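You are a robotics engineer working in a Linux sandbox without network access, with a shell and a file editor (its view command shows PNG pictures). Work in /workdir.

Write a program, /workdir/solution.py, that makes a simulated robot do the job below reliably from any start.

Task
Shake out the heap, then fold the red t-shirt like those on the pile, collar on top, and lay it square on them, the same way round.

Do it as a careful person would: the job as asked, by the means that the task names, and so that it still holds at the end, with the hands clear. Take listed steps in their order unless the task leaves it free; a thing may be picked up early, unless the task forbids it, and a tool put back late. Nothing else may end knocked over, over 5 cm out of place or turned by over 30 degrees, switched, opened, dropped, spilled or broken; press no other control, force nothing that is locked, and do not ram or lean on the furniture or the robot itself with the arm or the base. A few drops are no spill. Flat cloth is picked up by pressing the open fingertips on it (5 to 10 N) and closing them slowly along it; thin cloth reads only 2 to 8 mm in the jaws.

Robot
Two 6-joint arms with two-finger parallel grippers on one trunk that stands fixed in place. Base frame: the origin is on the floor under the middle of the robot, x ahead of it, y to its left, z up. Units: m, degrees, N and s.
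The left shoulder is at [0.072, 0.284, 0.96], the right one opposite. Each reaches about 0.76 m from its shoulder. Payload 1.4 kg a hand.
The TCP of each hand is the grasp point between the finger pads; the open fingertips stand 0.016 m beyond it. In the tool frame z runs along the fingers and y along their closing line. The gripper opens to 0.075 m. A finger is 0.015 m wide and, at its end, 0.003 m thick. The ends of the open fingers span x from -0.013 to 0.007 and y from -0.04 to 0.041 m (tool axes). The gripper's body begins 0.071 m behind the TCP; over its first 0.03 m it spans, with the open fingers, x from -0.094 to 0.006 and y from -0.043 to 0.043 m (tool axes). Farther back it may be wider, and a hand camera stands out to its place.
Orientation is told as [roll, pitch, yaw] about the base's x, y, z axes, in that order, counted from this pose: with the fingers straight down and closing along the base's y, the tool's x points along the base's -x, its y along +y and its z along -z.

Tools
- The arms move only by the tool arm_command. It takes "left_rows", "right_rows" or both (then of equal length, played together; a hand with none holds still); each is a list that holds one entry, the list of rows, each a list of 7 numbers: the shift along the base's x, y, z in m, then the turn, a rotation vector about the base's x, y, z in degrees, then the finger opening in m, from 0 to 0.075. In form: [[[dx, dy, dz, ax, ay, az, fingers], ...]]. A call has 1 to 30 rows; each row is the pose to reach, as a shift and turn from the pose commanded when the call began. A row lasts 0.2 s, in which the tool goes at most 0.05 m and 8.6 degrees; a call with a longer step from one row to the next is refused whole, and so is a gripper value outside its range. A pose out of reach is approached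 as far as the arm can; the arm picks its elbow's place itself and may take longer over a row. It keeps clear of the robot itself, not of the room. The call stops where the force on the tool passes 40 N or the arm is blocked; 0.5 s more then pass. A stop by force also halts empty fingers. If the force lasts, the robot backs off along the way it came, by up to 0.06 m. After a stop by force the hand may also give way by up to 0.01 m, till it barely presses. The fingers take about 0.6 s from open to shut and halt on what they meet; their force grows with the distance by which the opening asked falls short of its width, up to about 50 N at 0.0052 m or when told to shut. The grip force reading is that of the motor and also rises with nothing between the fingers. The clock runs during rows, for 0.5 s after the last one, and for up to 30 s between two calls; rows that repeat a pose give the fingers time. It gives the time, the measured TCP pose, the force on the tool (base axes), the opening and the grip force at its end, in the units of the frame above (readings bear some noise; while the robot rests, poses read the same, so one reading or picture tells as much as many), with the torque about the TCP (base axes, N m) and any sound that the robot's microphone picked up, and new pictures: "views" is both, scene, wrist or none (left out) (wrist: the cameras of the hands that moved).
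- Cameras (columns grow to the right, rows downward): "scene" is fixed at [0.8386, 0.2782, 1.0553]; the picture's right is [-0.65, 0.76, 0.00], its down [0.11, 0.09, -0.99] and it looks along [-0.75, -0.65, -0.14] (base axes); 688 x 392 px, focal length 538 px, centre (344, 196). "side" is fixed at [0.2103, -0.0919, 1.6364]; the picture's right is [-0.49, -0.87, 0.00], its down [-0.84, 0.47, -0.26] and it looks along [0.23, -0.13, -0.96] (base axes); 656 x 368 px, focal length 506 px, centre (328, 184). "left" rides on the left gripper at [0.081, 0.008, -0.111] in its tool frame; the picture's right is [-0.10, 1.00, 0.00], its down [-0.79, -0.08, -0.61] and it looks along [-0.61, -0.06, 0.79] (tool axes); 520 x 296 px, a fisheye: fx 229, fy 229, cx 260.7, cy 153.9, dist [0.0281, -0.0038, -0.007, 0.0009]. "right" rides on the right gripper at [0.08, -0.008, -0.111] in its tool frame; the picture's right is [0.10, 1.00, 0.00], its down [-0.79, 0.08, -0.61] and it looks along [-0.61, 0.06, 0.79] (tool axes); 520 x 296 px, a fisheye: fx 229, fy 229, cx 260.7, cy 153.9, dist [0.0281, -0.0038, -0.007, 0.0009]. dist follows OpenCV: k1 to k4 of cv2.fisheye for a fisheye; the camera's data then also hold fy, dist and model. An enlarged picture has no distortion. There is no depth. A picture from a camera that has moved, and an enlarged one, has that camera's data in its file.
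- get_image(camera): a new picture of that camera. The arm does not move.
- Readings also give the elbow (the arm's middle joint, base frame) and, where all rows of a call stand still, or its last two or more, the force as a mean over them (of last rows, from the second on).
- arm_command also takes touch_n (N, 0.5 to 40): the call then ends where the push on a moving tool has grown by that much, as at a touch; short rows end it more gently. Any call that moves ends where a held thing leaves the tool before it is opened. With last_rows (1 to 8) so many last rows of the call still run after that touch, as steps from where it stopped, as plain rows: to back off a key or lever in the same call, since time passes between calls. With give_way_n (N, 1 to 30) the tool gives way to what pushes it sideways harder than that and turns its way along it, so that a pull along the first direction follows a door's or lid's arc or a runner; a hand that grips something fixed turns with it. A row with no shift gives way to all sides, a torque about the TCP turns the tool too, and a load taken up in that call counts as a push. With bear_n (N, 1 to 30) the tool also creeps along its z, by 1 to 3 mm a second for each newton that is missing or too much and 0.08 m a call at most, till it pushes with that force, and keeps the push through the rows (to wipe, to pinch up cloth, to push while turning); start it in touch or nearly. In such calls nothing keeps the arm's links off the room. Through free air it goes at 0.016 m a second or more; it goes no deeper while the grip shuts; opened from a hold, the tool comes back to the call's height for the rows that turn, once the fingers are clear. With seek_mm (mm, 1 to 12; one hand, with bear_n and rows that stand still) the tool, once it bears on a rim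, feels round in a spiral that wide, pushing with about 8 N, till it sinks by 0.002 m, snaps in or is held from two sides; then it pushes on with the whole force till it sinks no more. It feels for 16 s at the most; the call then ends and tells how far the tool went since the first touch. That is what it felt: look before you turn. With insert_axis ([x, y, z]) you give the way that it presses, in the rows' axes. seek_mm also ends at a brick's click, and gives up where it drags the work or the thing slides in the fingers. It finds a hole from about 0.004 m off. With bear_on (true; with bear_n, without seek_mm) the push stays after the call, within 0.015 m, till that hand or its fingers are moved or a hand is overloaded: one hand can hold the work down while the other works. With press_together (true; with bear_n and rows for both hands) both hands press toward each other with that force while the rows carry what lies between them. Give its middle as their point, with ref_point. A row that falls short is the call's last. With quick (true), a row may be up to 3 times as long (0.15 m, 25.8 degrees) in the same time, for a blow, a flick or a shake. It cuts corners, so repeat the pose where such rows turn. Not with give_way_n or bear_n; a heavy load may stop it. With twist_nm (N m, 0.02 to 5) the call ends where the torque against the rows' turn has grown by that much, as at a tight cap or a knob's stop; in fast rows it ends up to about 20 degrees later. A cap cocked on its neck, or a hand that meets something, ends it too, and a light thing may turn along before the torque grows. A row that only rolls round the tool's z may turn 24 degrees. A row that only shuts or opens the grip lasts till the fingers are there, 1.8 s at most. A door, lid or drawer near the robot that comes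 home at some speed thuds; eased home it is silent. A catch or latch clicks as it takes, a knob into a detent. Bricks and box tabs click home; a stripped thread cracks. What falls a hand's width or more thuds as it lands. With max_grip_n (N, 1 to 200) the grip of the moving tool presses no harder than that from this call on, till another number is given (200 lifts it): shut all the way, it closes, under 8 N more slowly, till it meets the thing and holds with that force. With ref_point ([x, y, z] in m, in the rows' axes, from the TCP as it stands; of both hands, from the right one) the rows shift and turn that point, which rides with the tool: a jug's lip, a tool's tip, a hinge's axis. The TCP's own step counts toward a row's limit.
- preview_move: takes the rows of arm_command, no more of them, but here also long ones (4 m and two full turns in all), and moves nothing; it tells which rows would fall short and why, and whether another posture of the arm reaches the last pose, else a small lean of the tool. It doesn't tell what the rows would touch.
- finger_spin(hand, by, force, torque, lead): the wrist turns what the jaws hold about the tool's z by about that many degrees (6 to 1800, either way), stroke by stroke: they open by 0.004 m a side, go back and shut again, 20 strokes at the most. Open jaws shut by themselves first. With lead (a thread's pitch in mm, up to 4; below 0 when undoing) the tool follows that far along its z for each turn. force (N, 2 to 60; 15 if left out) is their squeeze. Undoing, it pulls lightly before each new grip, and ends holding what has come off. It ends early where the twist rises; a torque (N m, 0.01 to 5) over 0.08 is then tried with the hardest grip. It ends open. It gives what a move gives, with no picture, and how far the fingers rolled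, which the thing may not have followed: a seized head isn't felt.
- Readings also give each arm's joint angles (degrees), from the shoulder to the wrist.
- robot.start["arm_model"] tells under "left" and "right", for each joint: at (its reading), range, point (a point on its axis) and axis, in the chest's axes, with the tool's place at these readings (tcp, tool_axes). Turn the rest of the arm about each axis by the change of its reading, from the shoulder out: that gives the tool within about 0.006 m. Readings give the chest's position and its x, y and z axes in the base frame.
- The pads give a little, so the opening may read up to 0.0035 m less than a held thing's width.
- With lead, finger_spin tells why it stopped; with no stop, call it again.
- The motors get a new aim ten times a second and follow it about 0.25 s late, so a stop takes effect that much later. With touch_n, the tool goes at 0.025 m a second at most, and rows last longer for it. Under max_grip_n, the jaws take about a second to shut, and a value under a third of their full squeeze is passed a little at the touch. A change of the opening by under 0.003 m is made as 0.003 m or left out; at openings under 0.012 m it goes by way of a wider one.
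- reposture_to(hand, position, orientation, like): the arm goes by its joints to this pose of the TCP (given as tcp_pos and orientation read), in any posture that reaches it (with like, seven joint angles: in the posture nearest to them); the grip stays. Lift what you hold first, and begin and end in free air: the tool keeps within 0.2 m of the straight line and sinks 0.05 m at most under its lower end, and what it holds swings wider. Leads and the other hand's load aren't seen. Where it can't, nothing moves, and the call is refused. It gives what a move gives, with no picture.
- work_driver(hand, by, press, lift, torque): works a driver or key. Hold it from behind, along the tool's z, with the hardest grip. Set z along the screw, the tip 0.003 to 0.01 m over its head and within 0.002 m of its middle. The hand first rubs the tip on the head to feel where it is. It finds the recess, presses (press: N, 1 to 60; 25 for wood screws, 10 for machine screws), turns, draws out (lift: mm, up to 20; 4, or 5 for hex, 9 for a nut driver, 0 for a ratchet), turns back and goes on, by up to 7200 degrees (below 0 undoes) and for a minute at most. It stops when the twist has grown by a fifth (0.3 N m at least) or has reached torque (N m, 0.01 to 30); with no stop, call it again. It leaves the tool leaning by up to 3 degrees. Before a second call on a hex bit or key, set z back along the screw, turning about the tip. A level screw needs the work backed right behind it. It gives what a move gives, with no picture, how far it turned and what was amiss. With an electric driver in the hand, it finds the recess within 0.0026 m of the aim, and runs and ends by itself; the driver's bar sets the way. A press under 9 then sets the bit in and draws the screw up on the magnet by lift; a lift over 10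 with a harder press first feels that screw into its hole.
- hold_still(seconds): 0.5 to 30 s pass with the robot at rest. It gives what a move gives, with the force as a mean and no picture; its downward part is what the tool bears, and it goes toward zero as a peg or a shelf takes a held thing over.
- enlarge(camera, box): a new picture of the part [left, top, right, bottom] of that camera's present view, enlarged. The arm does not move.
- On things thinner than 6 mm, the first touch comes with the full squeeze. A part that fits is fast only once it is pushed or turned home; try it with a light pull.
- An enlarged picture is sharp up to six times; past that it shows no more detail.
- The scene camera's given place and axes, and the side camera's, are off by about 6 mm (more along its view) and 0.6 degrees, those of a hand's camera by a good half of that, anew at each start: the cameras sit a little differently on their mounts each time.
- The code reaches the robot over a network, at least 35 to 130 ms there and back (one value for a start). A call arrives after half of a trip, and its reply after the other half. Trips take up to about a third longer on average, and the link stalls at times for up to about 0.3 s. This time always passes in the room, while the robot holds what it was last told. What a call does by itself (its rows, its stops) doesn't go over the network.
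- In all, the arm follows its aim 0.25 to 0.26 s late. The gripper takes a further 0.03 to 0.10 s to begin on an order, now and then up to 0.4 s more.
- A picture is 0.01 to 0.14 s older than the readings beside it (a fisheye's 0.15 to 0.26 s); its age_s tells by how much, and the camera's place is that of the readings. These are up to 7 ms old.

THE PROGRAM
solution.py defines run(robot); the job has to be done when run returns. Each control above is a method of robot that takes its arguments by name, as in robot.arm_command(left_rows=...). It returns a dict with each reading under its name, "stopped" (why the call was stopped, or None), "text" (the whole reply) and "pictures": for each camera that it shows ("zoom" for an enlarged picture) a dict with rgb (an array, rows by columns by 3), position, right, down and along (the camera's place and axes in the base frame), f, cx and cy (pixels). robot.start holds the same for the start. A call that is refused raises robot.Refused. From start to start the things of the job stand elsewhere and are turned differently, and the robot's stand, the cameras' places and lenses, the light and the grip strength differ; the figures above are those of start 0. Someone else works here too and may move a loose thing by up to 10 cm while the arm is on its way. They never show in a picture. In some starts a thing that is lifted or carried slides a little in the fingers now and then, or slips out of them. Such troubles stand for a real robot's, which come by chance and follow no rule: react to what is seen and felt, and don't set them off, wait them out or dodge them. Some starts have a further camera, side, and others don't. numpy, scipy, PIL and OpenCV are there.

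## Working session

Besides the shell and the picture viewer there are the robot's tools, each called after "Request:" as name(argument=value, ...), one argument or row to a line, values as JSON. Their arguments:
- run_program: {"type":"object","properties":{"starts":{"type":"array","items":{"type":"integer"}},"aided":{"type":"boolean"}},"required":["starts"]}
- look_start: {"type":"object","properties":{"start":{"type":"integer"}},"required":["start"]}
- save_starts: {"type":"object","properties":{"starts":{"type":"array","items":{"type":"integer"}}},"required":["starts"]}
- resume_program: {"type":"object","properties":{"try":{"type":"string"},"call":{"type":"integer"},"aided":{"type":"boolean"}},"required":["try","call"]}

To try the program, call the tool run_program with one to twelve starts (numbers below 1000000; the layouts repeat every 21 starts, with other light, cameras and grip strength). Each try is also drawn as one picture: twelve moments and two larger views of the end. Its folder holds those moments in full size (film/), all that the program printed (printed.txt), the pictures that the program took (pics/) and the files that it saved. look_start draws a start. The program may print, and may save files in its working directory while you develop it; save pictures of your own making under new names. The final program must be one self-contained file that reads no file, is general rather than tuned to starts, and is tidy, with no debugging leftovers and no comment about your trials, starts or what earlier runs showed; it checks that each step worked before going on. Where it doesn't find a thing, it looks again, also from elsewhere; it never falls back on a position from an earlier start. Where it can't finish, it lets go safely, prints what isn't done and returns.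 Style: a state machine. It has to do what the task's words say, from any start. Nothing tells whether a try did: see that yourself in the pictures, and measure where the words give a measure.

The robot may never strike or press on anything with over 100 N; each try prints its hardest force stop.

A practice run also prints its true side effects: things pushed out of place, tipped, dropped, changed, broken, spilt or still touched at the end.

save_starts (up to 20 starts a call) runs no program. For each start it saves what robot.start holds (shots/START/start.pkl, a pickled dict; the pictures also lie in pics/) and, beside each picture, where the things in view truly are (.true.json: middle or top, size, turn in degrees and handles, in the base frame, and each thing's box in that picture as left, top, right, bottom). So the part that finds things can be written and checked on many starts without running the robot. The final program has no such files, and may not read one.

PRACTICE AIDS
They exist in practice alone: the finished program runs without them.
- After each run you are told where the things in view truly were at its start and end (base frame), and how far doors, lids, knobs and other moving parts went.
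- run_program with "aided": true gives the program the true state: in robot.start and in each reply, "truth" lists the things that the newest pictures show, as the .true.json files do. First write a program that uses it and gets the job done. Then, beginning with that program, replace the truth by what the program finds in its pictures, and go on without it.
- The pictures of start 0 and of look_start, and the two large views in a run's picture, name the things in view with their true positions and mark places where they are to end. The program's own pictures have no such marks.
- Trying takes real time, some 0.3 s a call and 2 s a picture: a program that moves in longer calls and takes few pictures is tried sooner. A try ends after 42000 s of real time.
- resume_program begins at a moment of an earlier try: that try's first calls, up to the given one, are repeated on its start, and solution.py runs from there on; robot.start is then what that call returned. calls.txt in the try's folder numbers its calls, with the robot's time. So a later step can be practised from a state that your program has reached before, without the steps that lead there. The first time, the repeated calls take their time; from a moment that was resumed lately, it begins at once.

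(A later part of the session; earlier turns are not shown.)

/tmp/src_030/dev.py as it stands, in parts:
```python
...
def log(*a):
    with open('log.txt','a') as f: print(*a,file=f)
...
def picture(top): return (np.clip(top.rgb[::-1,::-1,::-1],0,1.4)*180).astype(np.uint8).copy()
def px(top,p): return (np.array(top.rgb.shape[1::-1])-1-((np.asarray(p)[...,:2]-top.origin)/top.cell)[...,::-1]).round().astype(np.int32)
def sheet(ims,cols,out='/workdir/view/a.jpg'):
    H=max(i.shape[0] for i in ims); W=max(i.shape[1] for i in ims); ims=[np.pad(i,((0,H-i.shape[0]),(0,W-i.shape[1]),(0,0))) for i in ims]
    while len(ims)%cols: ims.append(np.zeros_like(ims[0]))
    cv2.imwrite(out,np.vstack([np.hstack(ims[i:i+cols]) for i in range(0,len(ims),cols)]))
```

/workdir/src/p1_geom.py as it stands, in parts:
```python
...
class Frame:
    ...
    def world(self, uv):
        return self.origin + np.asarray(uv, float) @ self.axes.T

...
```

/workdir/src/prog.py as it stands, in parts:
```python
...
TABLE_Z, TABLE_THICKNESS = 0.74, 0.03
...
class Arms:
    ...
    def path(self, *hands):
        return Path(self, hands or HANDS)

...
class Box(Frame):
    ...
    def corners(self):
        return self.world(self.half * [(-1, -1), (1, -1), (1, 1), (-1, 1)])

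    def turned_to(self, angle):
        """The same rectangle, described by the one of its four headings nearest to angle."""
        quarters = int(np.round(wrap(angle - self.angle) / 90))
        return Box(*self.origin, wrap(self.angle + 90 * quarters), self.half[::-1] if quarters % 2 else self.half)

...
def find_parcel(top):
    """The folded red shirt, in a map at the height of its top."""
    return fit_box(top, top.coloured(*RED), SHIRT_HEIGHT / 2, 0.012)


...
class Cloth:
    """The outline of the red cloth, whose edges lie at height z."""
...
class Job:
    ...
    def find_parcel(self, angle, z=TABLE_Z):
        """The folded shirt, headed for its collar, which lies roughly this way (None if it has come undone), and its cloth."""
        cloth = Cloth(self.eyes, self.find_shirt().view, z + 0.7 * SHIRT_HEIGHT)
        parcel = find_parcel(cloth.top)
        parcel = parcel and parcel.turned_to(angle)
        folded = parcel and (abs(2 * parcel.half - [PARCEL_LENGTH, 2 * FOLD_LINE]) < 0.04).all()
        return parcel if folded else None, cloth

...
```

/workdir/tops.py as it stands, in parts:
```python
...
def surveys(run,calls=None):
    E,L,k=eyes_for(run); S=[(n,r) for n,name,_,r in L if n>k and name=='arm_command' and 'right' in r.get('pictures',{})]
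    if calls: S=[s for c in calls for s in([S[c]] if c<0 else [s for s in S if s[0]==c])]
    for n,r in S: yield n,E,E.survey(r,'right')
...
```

```bash
cd /workdir; cat src/harness.py src/dev.py solution.py; cat ed.py build.py; ls /tmp/*.py; ls tools_tmp
```

```text
"""Dev harness: logs states, keeps replies, can begin at a given state."""
from dev import *
import prog
from prog import *
prog.print=log
class Stop(Exception): pass
def show(x):
    if isinstance(x,Box): return f'Box({x.place} {2*x.half})'
    if isinstance(x,Frame): return f'Frame({x.place})'
    if isinstance(x,(Arms,Eyes,View,Cloth,Path,dict)) or callable(x): return '.'
    if isinstance(x,float): return '%.3f'%x
    if isinstance(x,(tuple,list)): return '('+', '.join(map(show,x))+')'
    return str(x)
def spy(name):
    f=getattr(prog,name)
    def g(*a,**k):
        if name.startswith(('find','neckline','plan')):
            r=f(*a,**k); log('   ',name,*map(show,a),'->',show(r) if not isinstance(r,Cloth) else 'area %.3f len %.3f hem %.2f'%(r.area,np.ptp(r.outline[:,0]),r.hem()[1])); return r
        log('  >',name,*map(show,a)); return f(*a,**k)
    setattr(prog,name,g)
for n in 'find_tray find_pile find_stack find_parcel find_cloth neckline plan_slide slide_tray tow push swing_round lay_on_pile fold_side fold_hem_to_collar'.split(): spy(n)
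def spy_method(name):
    f=getattr(Job,name)
    def g(s,*a,**k): log('  >>',name,*map(show,a)); return f(s,*a,**k)
    setattr(Job,name,g)
for n in 'shake_by_ends shake_by_hem draw_to_middle cross_sleeves'.split(): spy_method(n)
_off=Cloth.offset
def offset(s,reply,hand,point):
    r=_off(s,reply,hand,point); log('    offset',hand,point,r); return r
Cloth.offset=offset
def spy_spread(name):
    f=getattr(Spread,name)
    def g(s,*a,**k):
        r=f(s,*a,**k); log('    held',name,*map(show,a),'half_span %.3f'%s.half_span,[round(v) for v in s.rolls.values()])
        if name in('stretch','shake') and s.arms.robot.peek: s.arms.robot.get_image(camera='scene')
        return r
    setattr(Spread,name,g)
for n in 'stretch shake lay_away fling draw_to lay_crossed'.split(): spy_spread(n)
_flaw=Cloth.flaw
def flaw(s,frame,half):
    r=_flaw(s,frame,half); log('    flaw',show(frame),'half %.3f'%half,'neck',frame.local(s.neck(frame).origin),'sleeves',[round(s.extent(frame,k,ARMPIT-.03,LENGTH),3) for k in(1,-1)],r); return r
Cloth.flaw=flaw
STATES='find_table park_tray inspect_shirt fold_left fold_right fold_in_half turn_round check_turn fetch_pile stack check_stack return_pile return_tray finish'.split()
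def go(robot,begin=None,stop=(),cls=Job,minutes=600,peek=False):
    t0=time.time()
    rec=Rec(robot); rec.peek=peek; job=rec.job=cls(rec)
    def wrap_state(name,f):
        def g():
            log('==',name,'call',rec.n,'t %.0f'%job.arms.reply['t'],'min %.0f'%((time.time()-t0)/60))
            if name in stop or time.time()-t0>60*minutes: raise Stop
            return f()
        g.__name__=name; return g
    for n in STATES: setattr(job,n,wrap_state(n,getattr(job,n)))
    if begin:
        def find_table(): return begin(job)
        job.find_table=find_table
    try: job.run()
    except Stop: pass
    except Exception:
        import traceback; log(traceback.format_exc()); print('CRASH')
    return job
def old_calibration(job,*specs):
    for run,n in specs: job.eyes.calibrate(load(run)[n][3])
import sys,time,pickle,re,os
sys.path.insert(0,'/workdir/src')
import numpy as np, cv2
np.set_printoptions(precision=3,suppress=True,linewidth=200)
def log(*a):
    with open('log.txt','a') as f: print(*a,file=f)
def start_no(): return int(re.search(r'start(\d+)',os.getcwd()).group(1))
class Rec:
    """Dev wrapper: logs and keeps every reply."""
    def __init__(s,robot):
        s._r=robot; s.start=robot.start; s.Refused=robot.Refused; s.n=0; s.T={}; s.job=None; s.dump('start',{},robot.start)
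    def dump(s,name,kw,r):
        for t in r.get('truth',[]): s.T[t['name']]=t
        with open('rec.pkl','ab') as f: pickle.dump((s.n,name,kw,r),f)
    def __getattr__(s,name):
        def call(**kw):
            t=time.time(); r=getattr(s._r,name)(**kw); s.n+=1; s.dump(name,kw,r)
            if name=='arm_command':
                extra=[l for l in r['text'].split('\n') if l and not l.startswith(('t:','left_','right_','chest','left joint','right joint'))]
                o=f"#{s.n} t{r['t']:.1f} {time.time()-t:.0f}s"
                for h in('left','right'):
                    if h+'_rows' in kw: o+=f" | {h[0]} {np.array(r[h+'_tcp_pos'])} F{np.array(r[h+'_force']).round().astype(int)} w{r[h+'_gripper_width']*1000:.1f} g{r[h+'_grip_force']:.0f}"
                log(o,r['stopped'] or '',*extra)
                for t in r.get('truth',[]):
                    if not kw.get('views'): break
                    if t['name'].startswith('red'): log('     truth red',t.get('centre'),t.get('own_corners'),t.get('neck'),t.get('lies_open'),t.get('top_z'))
                    else: log('     truth',t['name'][:13],t.get('centre'),t.get('yaw'),t.get('tilt'))
            return r
        return call
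def load(run):
    o=[]
    with open(f'/workdir/runs/{run}/rec.pkl','rb') as f:
        while True:
            try: o.append(pickle.load(f))
            except EOFError: return o
def picture(top): return (np.clip(top.rgb[::-1,::-1,::-1],0,1.4)*180).astype(np.uint8).copy()
def px(top,p): return (np.array(top.rgb.shape[1::-1])-1-((np.asarray(p)[...,:2]-top.origin)/top.cell)[...,::-1]).round().astype(np.int32)
def sheet(ims,cols,out='/workdir/view/a.jpg'):
    H=max(i.shape[0] for i in ims); W=max(i.shape[1] for i in ims); ims=[np.pad(i,((0,H-i.shape[0]),(0,W-i.shape[1]),(0,0))) for i in ims]
    while len(ims)%cols: ims.append(np.zeros_like(ims[0]))
    cv2.imwrite(out,np.vstack([np.hstack(ims[i:i+cols]) for i in range(0,len(ims),cols)]))
import sys; sys.path.insert(0,'/workdir/src')
from harness import *
n=start_no()
if n in(89,93,101,98): prog.LAY.update(tilt=55,comb=True)
if n in(90,99,103,94): prog.LAY.update(tilt=55,opening=.035,inset=.01)
_fof=Cloth.flaw_of_fold
def flaw_of_fold(s,frame,side):
    log('    widths',side,[round(float(s.extent(frame,side,u,u+.06)),3) for u in np.arange(.02,.36,.06)]); return _fof(s,frame,side)
Cloth.flaw_of_fold=flaw_of_fold
class J(Job):
    def check_stack(self):
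        nxt=Job.check_stack(self)
        if self.stacked and n in(86,89,90,93,99,104):
            path=self.arms.path('right').fingers(.05)
            for v in(-.045,.045):
                pose={'right':fingertips_at('right',at_height(self.pile.world([-.09,v]),PILE_TOP+.002),self.pile.angle,10,lean=-10)}
                path.to(raised(pose,.07),by_joints=True).to(pose,step=.02).wait(1).run(); path.to(raised(pose,.07),step=.03)
            path.run(); log('patted'); self.find_parcel(self.pile.angle,PILE_TOP)
        return nxt
def run(robot):
    go(robot,minutes=135,cls=J)
def edit(f,*pairs):
    f='/workdir/src/'+f; s=open(f).read()
    for a,b in pairs:
        if isinstance(a,tuple): i=s.index(a[0]); j=s.index(a[1],i) if a[1] else len(s); s=s[:i]+b+s[j:]
        else:
            assert a in s,(f,a); s=s.replace(a,b)
    open(f,'w').write(s)
import glob
open('/workdir/src/prog.py','w').write(''.join(open(f).read() for f in sorted(glob.glob('/workdir/src/p[0-9]_*.py'))))
/tmp/a.py
/tmp/a1.py
/tmp/a2.py
/tmp/a3.py
/tmp/a4.py
/tmp/a5.py
/tmp/a6.py
/tmp/a7.py
/tmp/c1.py
/tmp/c2.py
/tmp/c30.py
/tmp/c31.py
/tmp/e1.py
/tmp/e2.py
/tmp/e3.py
/tmp/ed30a.py
/tmp/ed30b.py
/tmp/ed30c.py
/tmp/ed30d.py
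/tmp/ed30e.py
/tmp/edit1.py
/tmp/f1.py
/tmp/fit.py
/tmp/g1.py
/tmp/g2.py
/tmp/g3.py
/tmp/h1.py
/tmp/h30.py
/tmp/j1.py
/tmp/j2.py
/tmp/j3.py
/tmp/j4.py
/tmp/j5.py
/tmp/j6.py
/tmp/k1.py
/tmp/k2.py
/tmp/k3.py
/tmp/k4.py
/tmp/k5.py
/tmp/k6.py
/tmp/k7.py
/tmp/k8.py
/tmp/lag.py
/tmp/n1.py
/tmp/n2.py
/tmp/o1.py
/tmp/o2.py
/tmp/o3.py
/tmp/o30.py
/tmp/p1.py
/tmp/p6_old.py
/tmp/q1.py
/tmp/s1.py
/tmp/t.py
/tmp/t1.py
/tmp/t2.py
/tmp/t3.py
/tmp/t4.py
/tmp/t5.py
/tmp/t6.py
/tmp/t7.py
/tmp/t8.py
/tmp/v.py
/tmp/v1.py
a7.py
e1.py
e2.py
e3.py
f1.py
h1.py
j2.py
j6.py
k1.py
k2.py
k4.py
n1.py
p1.py
q1.py
```

```bash
cd /workdir; cat /tmp/k1.py; echo ------; cat /tmp/k2.py; echo -----; cat fake.py; echo ----; cat smoke.py; echo; cat st.py; python3 st.py 030
```

```text
import sys; sys.path.insert(0,'/workdir/src'); sys.path.insert(0,'/workdir')
from fake import *
f=Fake('016_start13:0'); J=Job(f); A=J.arms
Y0,A0=-.01,3
class C:
    offset=lambda *a:np.zeros(2)
    sleeve_hold=lambda s,F,side:np.array([min(.32,.69-F.origin[0]),s.v]); v=.21
    hem_corner=lambda *a:np.array([0,.16])
    far_ends=lambda s:[]
    inside=lambda s,t,i:np.array(t)
    tip=lambda s,d,near:np.array(near)
C=C()
only=[a for a in sys.argv[1:] if '=' not in a]
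for a in sys.argv[1:]:
    if '=' in a: exec(a)
def test(name,fn,pt=MIDDLE):
    if only and not any(o in name for o in only): return
    A.path().to({'left':ASIDE['left'],'right':viewpoint(pt)},by_joints=True,opening=0.).run()
    f.bad=[]; f.close=[]; f.n=0; t=f.r['t']
    try: fn(); A.path().to({'left':ASIDE['left'],'right':viewpoint(pt)},by_joints=True,opening=0.).run(); e=''
    except Exception as x: e=repr(x)
    print(name,'t %.0f'%(f.r['t']-t),e,'bad',len(f.bad),[(b[:3],b[3].round(2),None if b[4] is None else b[4].round()) for b in f.bad[:2]],f.close)
if __name__=='__main__':
  for e in(.2,.25,.3,.35,.4):
    J.eyes.corner=np.array([e,.35]); hx=J.hem_x; print('hem_x',hx)
    S=J.shirt=Frame(hx,0,0); T=lambda *p:[np.array(q) for q in p]
    def span(v):
        def st(s,most): s.half_span=min(v,most)
        Spread.stretch=st
    span(.148)
    test(' fling',lambda:J.shake_by_hem(C,T((hx+.01,.15),(hx+.01,-.15))))
    test(' cross',lambda:J.cross_sleeves(C))
    test(' draw',lambda:J.take_hem(C,T((.385,.15),(.385,-.15))).draw_to(hx))
    span(.22); test(' swap',lambda:J.shake_by_ends(C,J.crossed_sleeves))
    test(' heap',lambda:J.shake_by_ends(C,T((e+.06,-.19),(e+.135,-.35))))
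    test(' sleeves',lambda:J.shake_by_ends(C,T((min(hx+.33,.66),.22),(min(hx+.33,.66),-.22))))
    span(.27); test(' diag',lambda:J.shake_by_ends(C,T((hx+.3,.22),(hx+.03,-.15))))
    for C.v in(.17,.215):
      for h in HANDS: test(' fold '+h,lambda:fold_side(A,C,Frame(hx,Y0,A0),h))
    test(' half',lambda:fold_hem_to_collar(A,C,S,.085,e))
    test(' swing',lambda:swing_round(A,Box(.54,-.02,-4,[.102,.087]),max(.29,hx-.045)))
    P=Box(max(.42,hx+.055),-.24,2,[.102,.087])
    test(' lay',lambda:lay_on_pile(A,C,Box(max(.29,hx-.045)+.2,-.02,-177,[.107,.087]),TABLE_Z,P))
    test(' relay',lambda:lay_on_pile(A,C,P,PILE_TOP,P))
------
import sys; sys.path.insert(0,'/tmp')
from k1 import *
import time
half=np.array([.102,.087]); pile=Box(.571,-.627,21,half); home=pile.place; parcel=Box(.486,-.02,180,half)
def allowed(pl): return (parcel.gap(pl,half)>.02)&(pl[:,0]>.3)
for goal,tol,hf,mv in((np.array([.42,-.24,0]),(.02,.015,6),tow_holds,tow),(home,(.014,.014,7),push_holds,push)):
  for i in range(6):
    t=time.time(); plan=plan_slide(pile,goal,np.array(tol),hf,allowed if hf is tow_holds else lambda p:p[:,0]>.3)
    if not plan: break
    print(plan,'%.1fs'%(time.time()-t)); test(mv.__name__,lambda:mv(A,plan[0],pile.place,plan[1]),pile.origin); pile=Box(*plan[1],half)
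-----
"""Kinematic stand-in to catch crashes and unreachable rows: python3 fake.py RUN:CALL ..."""
import sys,os,pickle,runpy,re,json,glob; sys.path.insert(0,'/workdir/src')
from dev import *
import prog; from prog import *
sys.path.insert(0,'/workdir'); from coll import arm_gap,body_gap
class Fake:
    class Refused(Exception): pass
    def __init__(s,spec):
        T={}; run,c=spec.split(':'); L=load(run); L=L[:int(c)+1] if int(c)>=0 else L; s.start={}; pics={}
        for _,_,_,r in L:
            s.start.update(r); pics.update(r.get('pictures',{}))
            for t in r.get('truth',[]): T[t['name']]=t
        pics.setdefault('zoom',pics['scene']); s.start['pictures']=pics
        s.start['truth']=list(T.values()); s.start['stopped']=None; s.start['text']=''; s.r=dict(s.start); s.t0=s.r['t']; s.p={h:read_pose(s.r,h) for h in HANDS}; s.bad=[]; s.close=[]; s.n=0
    def arm_command(s,**kw):
        r=s.r=dict(s.r); s.n+=1; seq={h:[s.p[h]]*31 for h in HANDS}
        for h in HANDS:
            if h+'_rows' not in kw: continue
            rows=np.array(kw[h+'_rows'][0]); k=3 if kw.get('quick') else 1; prev=np.zeros(7)
            for i,w in enumerate(rows):
                assert np.linalg.norm(w[:3]-prev[:3])<=.05*k and np.linalg.norm(to_rotvec(from_rotvec(w[3:6])@from_rotvec(prev[3:6]).T))<=8.6*k,('step',h); prev=w
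                p,R=s.p[h][0]+w[:3],from_rotvec(w[3:6])@s.p[h][1]
                seq[h][i]=(p,R)
                if slack(h,p,R)<0: s.bad.append((s.n,h,i,p,inverse(h,p,R)))
            s.p[h]=p,R; r[h+'_tcp_pos']=list(p); r[h+'_orientation']=list(Rotation.from_matrix(R@DOWN).as_euler('xyz',degrees=True)); r[h+'_gripper_width']=max(w[6],.003)
        ok=[i for i in range(len(rows)) if all(inverse(h,*seq[h][i]) is not None for h in HANDS)]
        if ok:
            g=min((arm_gap({h:seq[h][i] for h in HANDS}),i) for i in ok); b=min((body_gap(h,*seq[h][i]),i,h) for i in ok for h in HANDS)
            if g[0]<.055 or b[0]<.015: s.close.append(f'call {s.n} arm {g[0]:.3f}@{g[1]} body {b[0]:.3f}@{b[1]}{b[2][0]}')
        r['t']=r['t']+.2*len(rows)+.6; return r
    def __getattr__(s,n): return lambda **kw:s.r
if __name__=='__main__':
  for spec in sys.argv[1:]:
    n=re.search(r'(\d+)(:-?\d+)?$',spec).group(1); d=f'/tmp/fake_start{n}'; os.makedirs(d,exist_ok=True); os.chdir(d); os.system('rm -f *'); f=Fake(spec)
    if os.path.exists('/tmp/patch.py'): exec(open('/tmp/patch.py').read())
    try: runpy.run_path('/workdir/solution.py')['run'](f)
    except Exception as e:
        import traceback; print(n,[l.strip()[:130] for l in traceback.format_exc().splitlines() if "File" in l or "Error" in l or 'Trouble' in l][-5:])
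    print(spec,'t %.0f'%(f.r['t']-f.t0),len(f.bad),f.bad[:3],f.close)
----
"""smoke.py RUN : runs each state of a recorded run once on the kinematic fake with the recorded pictures"""
import sys,os; sys.path.insert(0,'/workdir'); os.makedirs('/tmp/fake_start1',exist_ok=True); os.chdir('/tmp/fake_start1')
from fake import *
from tops import eyes_for
R=sys.argv[1]; L=load(R); txt=open(f'/workdir/runs/{R}/log.txt').read().split('\n')
f=Fake(R+':0'); job=Job(f); E,_,_=eyes_for(R); E.robot=f; job.eyes=E; job.arms.joint_errors=E.joint_errors
_off=Cloth.offset; aims={}; n=0
for l in txt:
    if l.startswith('#'): n=int(l[1:].split()[0])
    m=re.match(r'\s+offset (\w+)',l)
    if m: aims.setdefault(m[1],[]).append(n)
def offset(s,reply,hand,point):
    k=next((k for k in aims[hand] if cur[0]<k<=cur[1]),None)
    if k is None: return np.zeros(2)
    try: return _off(s,L[k][3],hand,point)
    except Trouble as t: print('     offset:',t); return np.zeros(2)
Cloth.offset=offset
def stretch(s,most): s.half_span=min(most,.22)
Spread.stretch=stretch
states=[(l.split()[1],int(l.split()[3])) for l in txt if l.startswith('==')]
for (st,n),(nxt,m) in zip(states[1:],states[2:]+[('',len(L))]):
    cur=n,m; views=[k for k in range(n+1,min(m+1,len(L))) if L[k][1]=='arm_command' and 'right' in L[k][3].get('pictures',{}) and L[k][3]['right_tcp_pos'][2]>1.2]
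    zooms=[L[k][3] for k in range(n+1,min(m+1,len(L))) if L[k][1]=='enlarge']
    def look(point): return E.survey(L[views.pop(0) if len(views)>1 else views[0]][3],'right')
    job.look=look
    if zooms: f.enlarge=lambda **k:zooms.pop(0) if len(zooms)>1 else zooms[0]
    else: E.enlarged=lambda v,p:v
    if zooms and 'enlarged' in E.__dict__: del E.enlarged
    job.arms.path().to({'left':ASIDE['left'],'right':viewpoint(MIDDLE)},by_joints=True,opening=0.).run(); f.bad=[]; f.close=[]; job.visits[st]+=1
    try: r=getattr(job,st)(); r=r and r.__name__
    except Trouble as t: r='Trouble '+str(t)
    print(st,n,'->',r,'' if r==nxt else f'(was {nxt})',f.bad[:1] or '',f.close[:2] or '')

import sys,glob,re
for f in sorted(glob.glob(f'/workdir/runs/{sys.argv[1]}_start*/log.txt'),key=lambda f:int(re.search(r'start(\d+)',f)[1])):
    s=re.search(r'start(\d+)',f)[1]
    if len(sys.argv)>2 and s not in sys.argv[2].split(','): continue
    o=[]
    for l in open(f):
        l=l.rstrip()
        if l.startswith('=='): o.append(l.split()[1].replace('inspect_shirt','I').replace('fold_','').replace('park_tray','pt').replace('find_table','').replace('return_','r').replace('fetch_pile','tow')); last=l
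        elif l.startswith('  >>'): o[-1]+=':'+l.split()[1].replace('shake_by_','')
        elif re.match(r'[a-zA-Z]',l): o.append('['+l[:75]+']')
    print(s,f'({int(s)%21})',' '.join(o),'| min',last.split()[-1])
86 (2)  pt pt I:ends I:hem I left right [fold_right: the right hand caught no cloth] right in_half turn_round check_turn tow tow tow tow tow stack check_stack check_stack [patted] rpile rpile rpile rpile [return_pile: the pile cannot be pushed to its place] rpile rtray rtray | min 135
89 (5)  pt pt I:ends [inspect_shirt: the right hand caught no cloth] I:ends [inspect_shirt: the right hand caught no cloth] I:ends [inspect_shirt: the right hand caught no cloth] I:ends I:hem I:cross_sleeves I:ends I:ends I:ends I:ends I:ends I:ends I | min 140
90 (6)  pt pt I:ends I:hem I:cross_sleeves I:ends I:ends I:ends I:ends I:ends I:ends I:ends I:ends I | min 142
93 (9)  pt pt I:ends I:hem I left right in_half turn_round check_turn tow tow tow stack check_stack [check_stack: stopped in row 4 (right hand): the held thing left the tool; t] check_stack [check_stack: right hand out of reach, approached as far as the arm can: row] [freeing the hands: right hand out of reach, approached as far as the arm ca] [freeing the hands: right hand out of reach, approached as far as the arm ca] [freeing the hands: right hand out of reach, approached as far as the arm ca] check_stack:draw_to_middle [starting over: the shirt does not lie folded with its collar on top] rpile rpile rpile rpile rpile rpile rpile I:ends I | min 139
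94 (10)  pt pt pt I:ends I:hem I left right in_half turn_round check_turn tow tow tow tow stack [stack: the left hand caught no cloth] stack [stack: the left hand caught no cloth] stack [stack: the left hand caught no cloth] stack [stack: the left hand caught no cloth] stack [stack: the left hand caught no cloth] stack [stack: the left hand caught no cloth] rpile [return_pile: stopped in row 10 (right hand): the force on the tool passed i] rpile rpile rpile rpile rtray rtray rtray finish [Not done: the shirt is not folded on the pile (stack failed)] | min 116
95 (11)  pt pt I:ends I:hem I:cross_sleeves I:ends I:ends I:ends I:ends I:ends I:hem I:hem I:ends I:hem I:ends I | min 140
98 (14)  pt pt I:ends [inspect_shirt: left hand out of reach, approached as far as the arm can: ro] [freeing the hands: left hand out of reach, approached as far as the arm can] I:ends [inspect_shirt: stopped in row 24 (left hand): the arm was blocked (arm near] I:ends [inspect_shirt: left hand out of reach, approached as far as the arm can: ro] I:ends [inspect_shirt: stopped in row 24 (left hand): the arm was blocked (arm near] I:ends [inspect_shirt: left hand out of reach, approached as far as the arm can: ro] I:ends [inspect_shirt: stopped in row 24 (left hand): the arm was blocked (arm near] I:ends [inspect_shirt: left hand out of reach, approached as far as the arm can: ro] I:ends I:hem I left [fold_left: stopped in row 7 (left hand): the force on the tool passed its l] left right [starting over: a side is not folded straight] I:ends I:hem [inspect_shirt: the left hand caught no cloth] I:ends [inspect_shirt: stopped in row 1 (left hand): the force on the tool passed i] I [inspect_shirt: stopped in row 2 (left hand): the force on the tool passed i] [freeing the hands: stopped in row 7 (left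 hand): the force on the tool pass] [freeing the hands: stopped in row 2 (left hand): the force on the tool pass] rtray [return_tray: stopped in row 1 (left hand): the force on the tool passed its] rtray rtray finish [Not done: the shirt is not folded on the pile (inspect_shirt failed)] | min 83
99 (15)  pt pt I:ends I:hem I left right in_half turn_round check_turn tow tow tow tow stack check_stack [patted] rpile rpile rpile rtray rtray finish [The shirt lies folded on the pile.] | min 108
101 (17)  pt pt I:ends I:hem I:cross_sleeves I:ends I:hem I left right in_half turn_round check_turn tow tow tow stack check_stack rpile rpile rpile rtray rtray finish [The shirt lies folded on the pile.] | min 131
102 (18)  pt pt pt I:ends I:hem I:cross_sleeves I:ends I:ends I:hem I left right in_half turn_round check_turn | min 136
103 (19)  pt pt I:ends I:hem I:cross_sleeves I:ends I:hem I left right in_half turn_round check_turn tow tow tow tow stack check_stack rpile rpile | min 137
104 (20)  pt pt I:ends I:hem I:cross_sleeves I:ends I:hem I left right in_half turn_round check_turn tow tow tow stack [stack: the left hand caught no cloth] stack [stack: the left hand caught no cloth] stack [stack: the left hand caught no cloth] stack [stack: the left hand caught no cloth] stack [stack: the left hand caught no cloth] stack | min 135
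```

```bash
cd /workdir; ls -lt /tmp/*.py | head -12; cat /tmp/k8.py; cat /tmp/q1.py; cat /tmp/e1.py; cat seq.py; ls runs | tail -14; du -sh runs
```

```text
-rw-r--r-- 1 agent agent   941 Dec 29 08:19 /tmp/p1.py
-rw-r--r-- 1 agent agent  1648 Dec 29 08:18 /tmp/f1.py
-rw-r--r-- 1 agent agent  1065 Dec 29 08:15 /tmp/e3.py
-rw-r--r-- 1 agent agent  1354 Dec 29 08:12 /tmp/h1.py
-rw-r--r-- 1 agent agent  1577 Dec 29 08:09 /tmp/q1.py
-rw-r--r-- 1 agent agent   623 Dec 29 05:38 /tmp/h30.py
-rw-r--r-- 1 agent agent  2305 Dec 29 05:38 /tmp/k1.py
-rw-r--r-- 1 agent agent  2928 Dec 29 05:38 /tmp/ed30e.py
-rw-r--r-- 1 agent agent   402 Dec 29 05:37 /tmp/k8.py
-rw-r--r-- 1 agent agent   695 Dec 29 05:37 /tmp/k7.py
-rw-r--r-- 1 agent agent  1393 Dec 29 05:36 /tmp/k6.py
-rw-r--r-- 1 agent agent  4222 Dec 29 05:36 /tmp/ed30d.py
import sys; sys.path.insert(0,'/tmp')
from k1 import *
P=Box(.42,-.24,2,[.102,.087])
def pat():
    path=A.path('right').fingers(.05)
    for v in(-.045,.045):
        pose={'right':fingertips_at('right',at_height(P.world([-.09,v]),PILE_TOP+.002),P.angle,10,lean=-10)}
        path.to(raised(pose,.07),by_joints=True).to(pose,step=.02).wait(1).run(); path.to(raised(pose,.07),step=.03)
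test('pat',pat)
"""q1.py RUN N,N : close top views at the folding stages"""
import sys,os; sys.path.insert(0,'/workdir')
from tops import *
run=sys.argv[1]; ims=[]; want=(sys.argv[3] if len(sys.argv)>3 else 'fold_left,fold_right,fold_in_half,turn_round,check_turn,check_stack').split(',')
K=len(want); W=1560//K
for s in sys.argv[2].split(','):
    R=f'{run}_start{s}'; txt=open(f'/workdir/runs/{R}/log.txt').read().split('\n'); calls={}; n=0; st=''
    for l in txt:
        if l.startswith('#'): n=int(l[1:].split()[0])
        if l.startswith('=='): st=l.split()[1]
        if 'find_cloth' in l and st in want and (st not in calls or st!='check_stack'): calls[st]=n
    L=load(R); V={n:(E,v) for n,E,v in surveys(R,list(calls.values()))}
    for st in want:
        if st not in calls: ims.append(np.zeros((10,W,3),np.uint8)); continue
        n=calls[st]; E,v=V[n]; t=next((t for t in L[n][3].get('truth',[]) if t['name'].startswith('red')),None)
        z=CLOTH_Z if st.startswith('fold') else .754 if st!='check_stack' else .796
        c=Cloth(E,v,z); x,y=(c.outline.min(0)+c.outline.max(0))/2; hw=.25 if st=='fold_left' else .2 if st=='fold_right' else .15; hl=.24 if st.startswith('fold') else .17
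        hw=max(hw,hl/1.15)
        top=E.top(v,z,(x-hl,x+hl,y-hw,y+hw),2*hw/W); im=picture(top)
        if t:
            for c,col in zip(t['own_corners']+[t['neck']],((0,255,0),(255,0,0),(0,160,0),(255,160,0),(0,255,255))): cv2.circle(im,tuple(px(top,c)),2,col,-1)
        cv2.putText(im,f"{s} #{n} {st} {t and t['top_z']}",(2,11),0,.4,(255,0,0),1); ims.append(im[:,:W])
sheet(ims,K)
import sys; sys.path.insert(0,'/workdir')
from tops import *
ims=[]
run=sys.argv[1]
for s in sys.argv[2].split(','):
    R=f'{run}_start{s}'; txt=open(f'/workdir/runs/{R}/log.txt').read().split('\n'); calls={}; n=0; st=''
    for l in txt:
        if l.startswith('#'): n=int(l[1:].split()[0])
        if l.startswith('=='): st=l.split()[1]
        if ('find_parcel' in l or 'find_stack' in l or 'find_pile' in l): calls[n]=(st,l)
    keys=list(calls)
    sel=[k for k in keys if calls[k][0]=='turn_round'][:1]+[k for k in keys if calls[k][0]=='check_turn'][:1]+[k for k in keys if calls[k][0]=='fetch_pile'][-1:]+[k for k in keys if calls[k][0]=='check_stack'][-1:]+[k for k in keys if calls[k][0]=='return_pile'][-1:]
    row=[]
    for n,E,v in surveys(R,sel):
        m=re.search(r'Box\(\[\s*(\S+)\s+(\S+)',calls[n][1].split('->')[1]); x,y=(float(m[1]),float(m[2])) if m else (.45,-.2)
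        z=.755 if calls[n][0] in('turn_round','check_turn') else .78 if calls[n][0]=='fetch_pile' else .795
        im=picture(E.top(v,z,(x-.17,x+.17,y-.16,y+.16),.0012)); cv2.putText(im,f"{s} #{n} {calls[n][0]}",(2,11),0,.4,(255,0,0),1); row.append(im)
    ims+=row+[np.zeros_like(im)]*(5-len(row))
sheet(ims,5)
"""seq.py RUN N,N.. [max per row] : one row of shirt top views per start -> view/a.jpg"""
import sys,os; sys.path.insert(0,'/workdir'); 
from tops import *
run=sys.argv[1]; K=int(sys.argv[3]) if len(sys.argv)>3 else 9; skip=int(sys.argv[4]) if len(sys.argv)>4 else 0; ims=[]
for s in sys.argv[2].split(','):
    R=f'{run}_start{s}'; txt=open(f'/workdir/runs/{R}/log.txt').read().split('\n'); calls={}; n=0
    for i,l in enumerate(txt):
        if l.startswith('#'): n=int(l[1:].split()[0])
        if 'find_cloth' in l: calls[n]=next((x.split()[1].replace('shake_by_','') for x in txt[i+1:i+9] if x.startswith(('  >','=='))),'')
    row=[]; last=None; L=load(R)
    for n,E,v in surveys(R,list(calls)):
        t=next((t for t in L[n][3].get('truth',[]) if t['name'].startswith('red')),None)
        if t and last is not None and abs(np.array(t['own_corners'])-last).max()<.01: continue
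        last=t and np.array(t['own_corners']); y=0 if not t or abs(t['centre'][1])<.15 else t['centre'][1]
        top=E.top(v,CLOTH_Z,(.19,.87,y-.29,y+.29),.58/(1600//K)); im=picture(top)
        if t:
            for c,col in zip(t['own_corners']+[t['neck']],((0,255,0),(255,0,0),(0,160,0),(255,160,0),(0,255,255))): cv2.circle(im,tuple(px(top,c)),3,col,-1)
        cv2.putText(im,f"{s} #{n} {t and t['lies_open']} {calls[n]}",(2,11),0,.4,(255,0,0),1); row.append(im)
    row=row[skip:skip+K]; ims+=row+[np.zeros_like(im)]*(K-len(row))
if os.path.exists('view/a.jpg'): os.remove('view/a.jpg')
sheet(ims,K)
029_start79
029_start81
030_start101
030_start102
030_start103
030_start104
030_start86
030_start89
030_start90
030_start93
030_start94
030_start95
030_start98
030_start99
2.3G	runs
```

```bash
cd /workdir; cat tops.py; cat > /tmp/r1.py <<'E'
"""r1.py RUN:N,... : parcel before the lay, with the box and the hold points"""
import sys,os; sys.path.insert(0,'/workdir')
from tops import *
ims=[]
for spec in sys.argv[1].split(','):
    run,s=spec.split(':'); R=f'{run}_start{s}'; txt=open(f'/workdir/runs/{R}/log.txt').read().split('\n'); n=0; st=''; call=None
    for l in txt:
        if l.startswith('#'): n=int(l[1:].split()[0])
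        if l.startswith('=='): st=l.split()[1]
        if 'find_cloth' in l and st=='stack' and not call: call=n
    if not call: continue
    (n,E,v),=surveys(R,[call]); c=Cloth(E,v,TABLE_Z+.014); P=find_parcel(c.top).turned_to(180); x,y=P.origin
    top=E.top(v,c.top.z,(x-.15,x+.15,y-.13,y+.13),.00085); im=picture(top)
    cv2.polylines(im,[px(top,P.corners())],True,(0,255,0),1)
    if hasattr(c,'fold_edge'):
        F,half=c.fold_edge(P)
        for k in(1,-1): cv2.circle(im,tuple(px(top,F.world([-.015,k*half]))),3,(255,0,0),-1)
        print(s,P.place,F.place,half)
    cv2.putText(im,f"{s} #{n}",(2,11),0,.4,(255,0,0),1); ims.append(im)
sheet(ims,5)
E
python3 /tmp/r1.py 030:86,030:93,030:94,030:99,030:101,030:103,030:104,029:71,029:73,029:79
```

```text
"""tops.py RUN[:calls] ... [-w half] : top views of the surveys around the red cloth -> view/a.jpg"""
import sys,os; sys.path.insert(0,'/workdir/src')
from dev import *
from prog import *
def eyes_for(run):
    E=Eyes(None); L=load(run)
    if L[0][3]['t']>1: E.calibrate(load('008_start13')[0][3]); E.calibrate(load('011_start13')[1][3]); return E,L,0
    E.calibrate(L[0][3]); k=0
    for n,_,kw,r in L[1:]:
        if not r.get('pictures'): continue
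        ok=E.corner is not None; E.calibrate(r); k=n
        if ok: break
    return E,L,k
def surveys(run,calls=None):
    E,L,k=eyes_for(run); S=[(n,r) for n,name,_,r in L if n>k and name=='arm_command' and 'right' in r.get('pictures',{})]
    if calls: S=[s for c in calls for s in([S[c]] if c<0 else [s for s in S if s[0]==c])]
    for n,r in S: yield n,E,E.survey(r,'right')
if __name__=='__main__':
    a=sys.argv[1:]; o=dict(w=.3,c=6,z=CLOTH_Z,p=.0025)
    while a[0].startswith('-'): o[a[0][1]]=float(a[1]); a=a[2:]
    ims=[]
    for spec in a:
        run,*c=spec.split(':')
        for n,E,v in surveys(run,c and [int(x) for x in c[0].split(',')]):
            cl=find_cloth(E,v); x,y=(cl.points.min(0)+cl.points.max(0))/2 if cl else (.5,0); w=o['w']
            im=picture(E.top(v,o['z'],(x-w,x+w,y-w,y+w),o['p'])); cv2.putText(im,f"{run.replace('_start',':')} #{n} {x:.2f},{y:.2f}",(2,11),0,.38,(255,0,0),1); ims.append(im)
    if os.path.exists('view/a.jpg'): os.remove('view/a.jpg')
    sheet(ims,int(o['c']))
```

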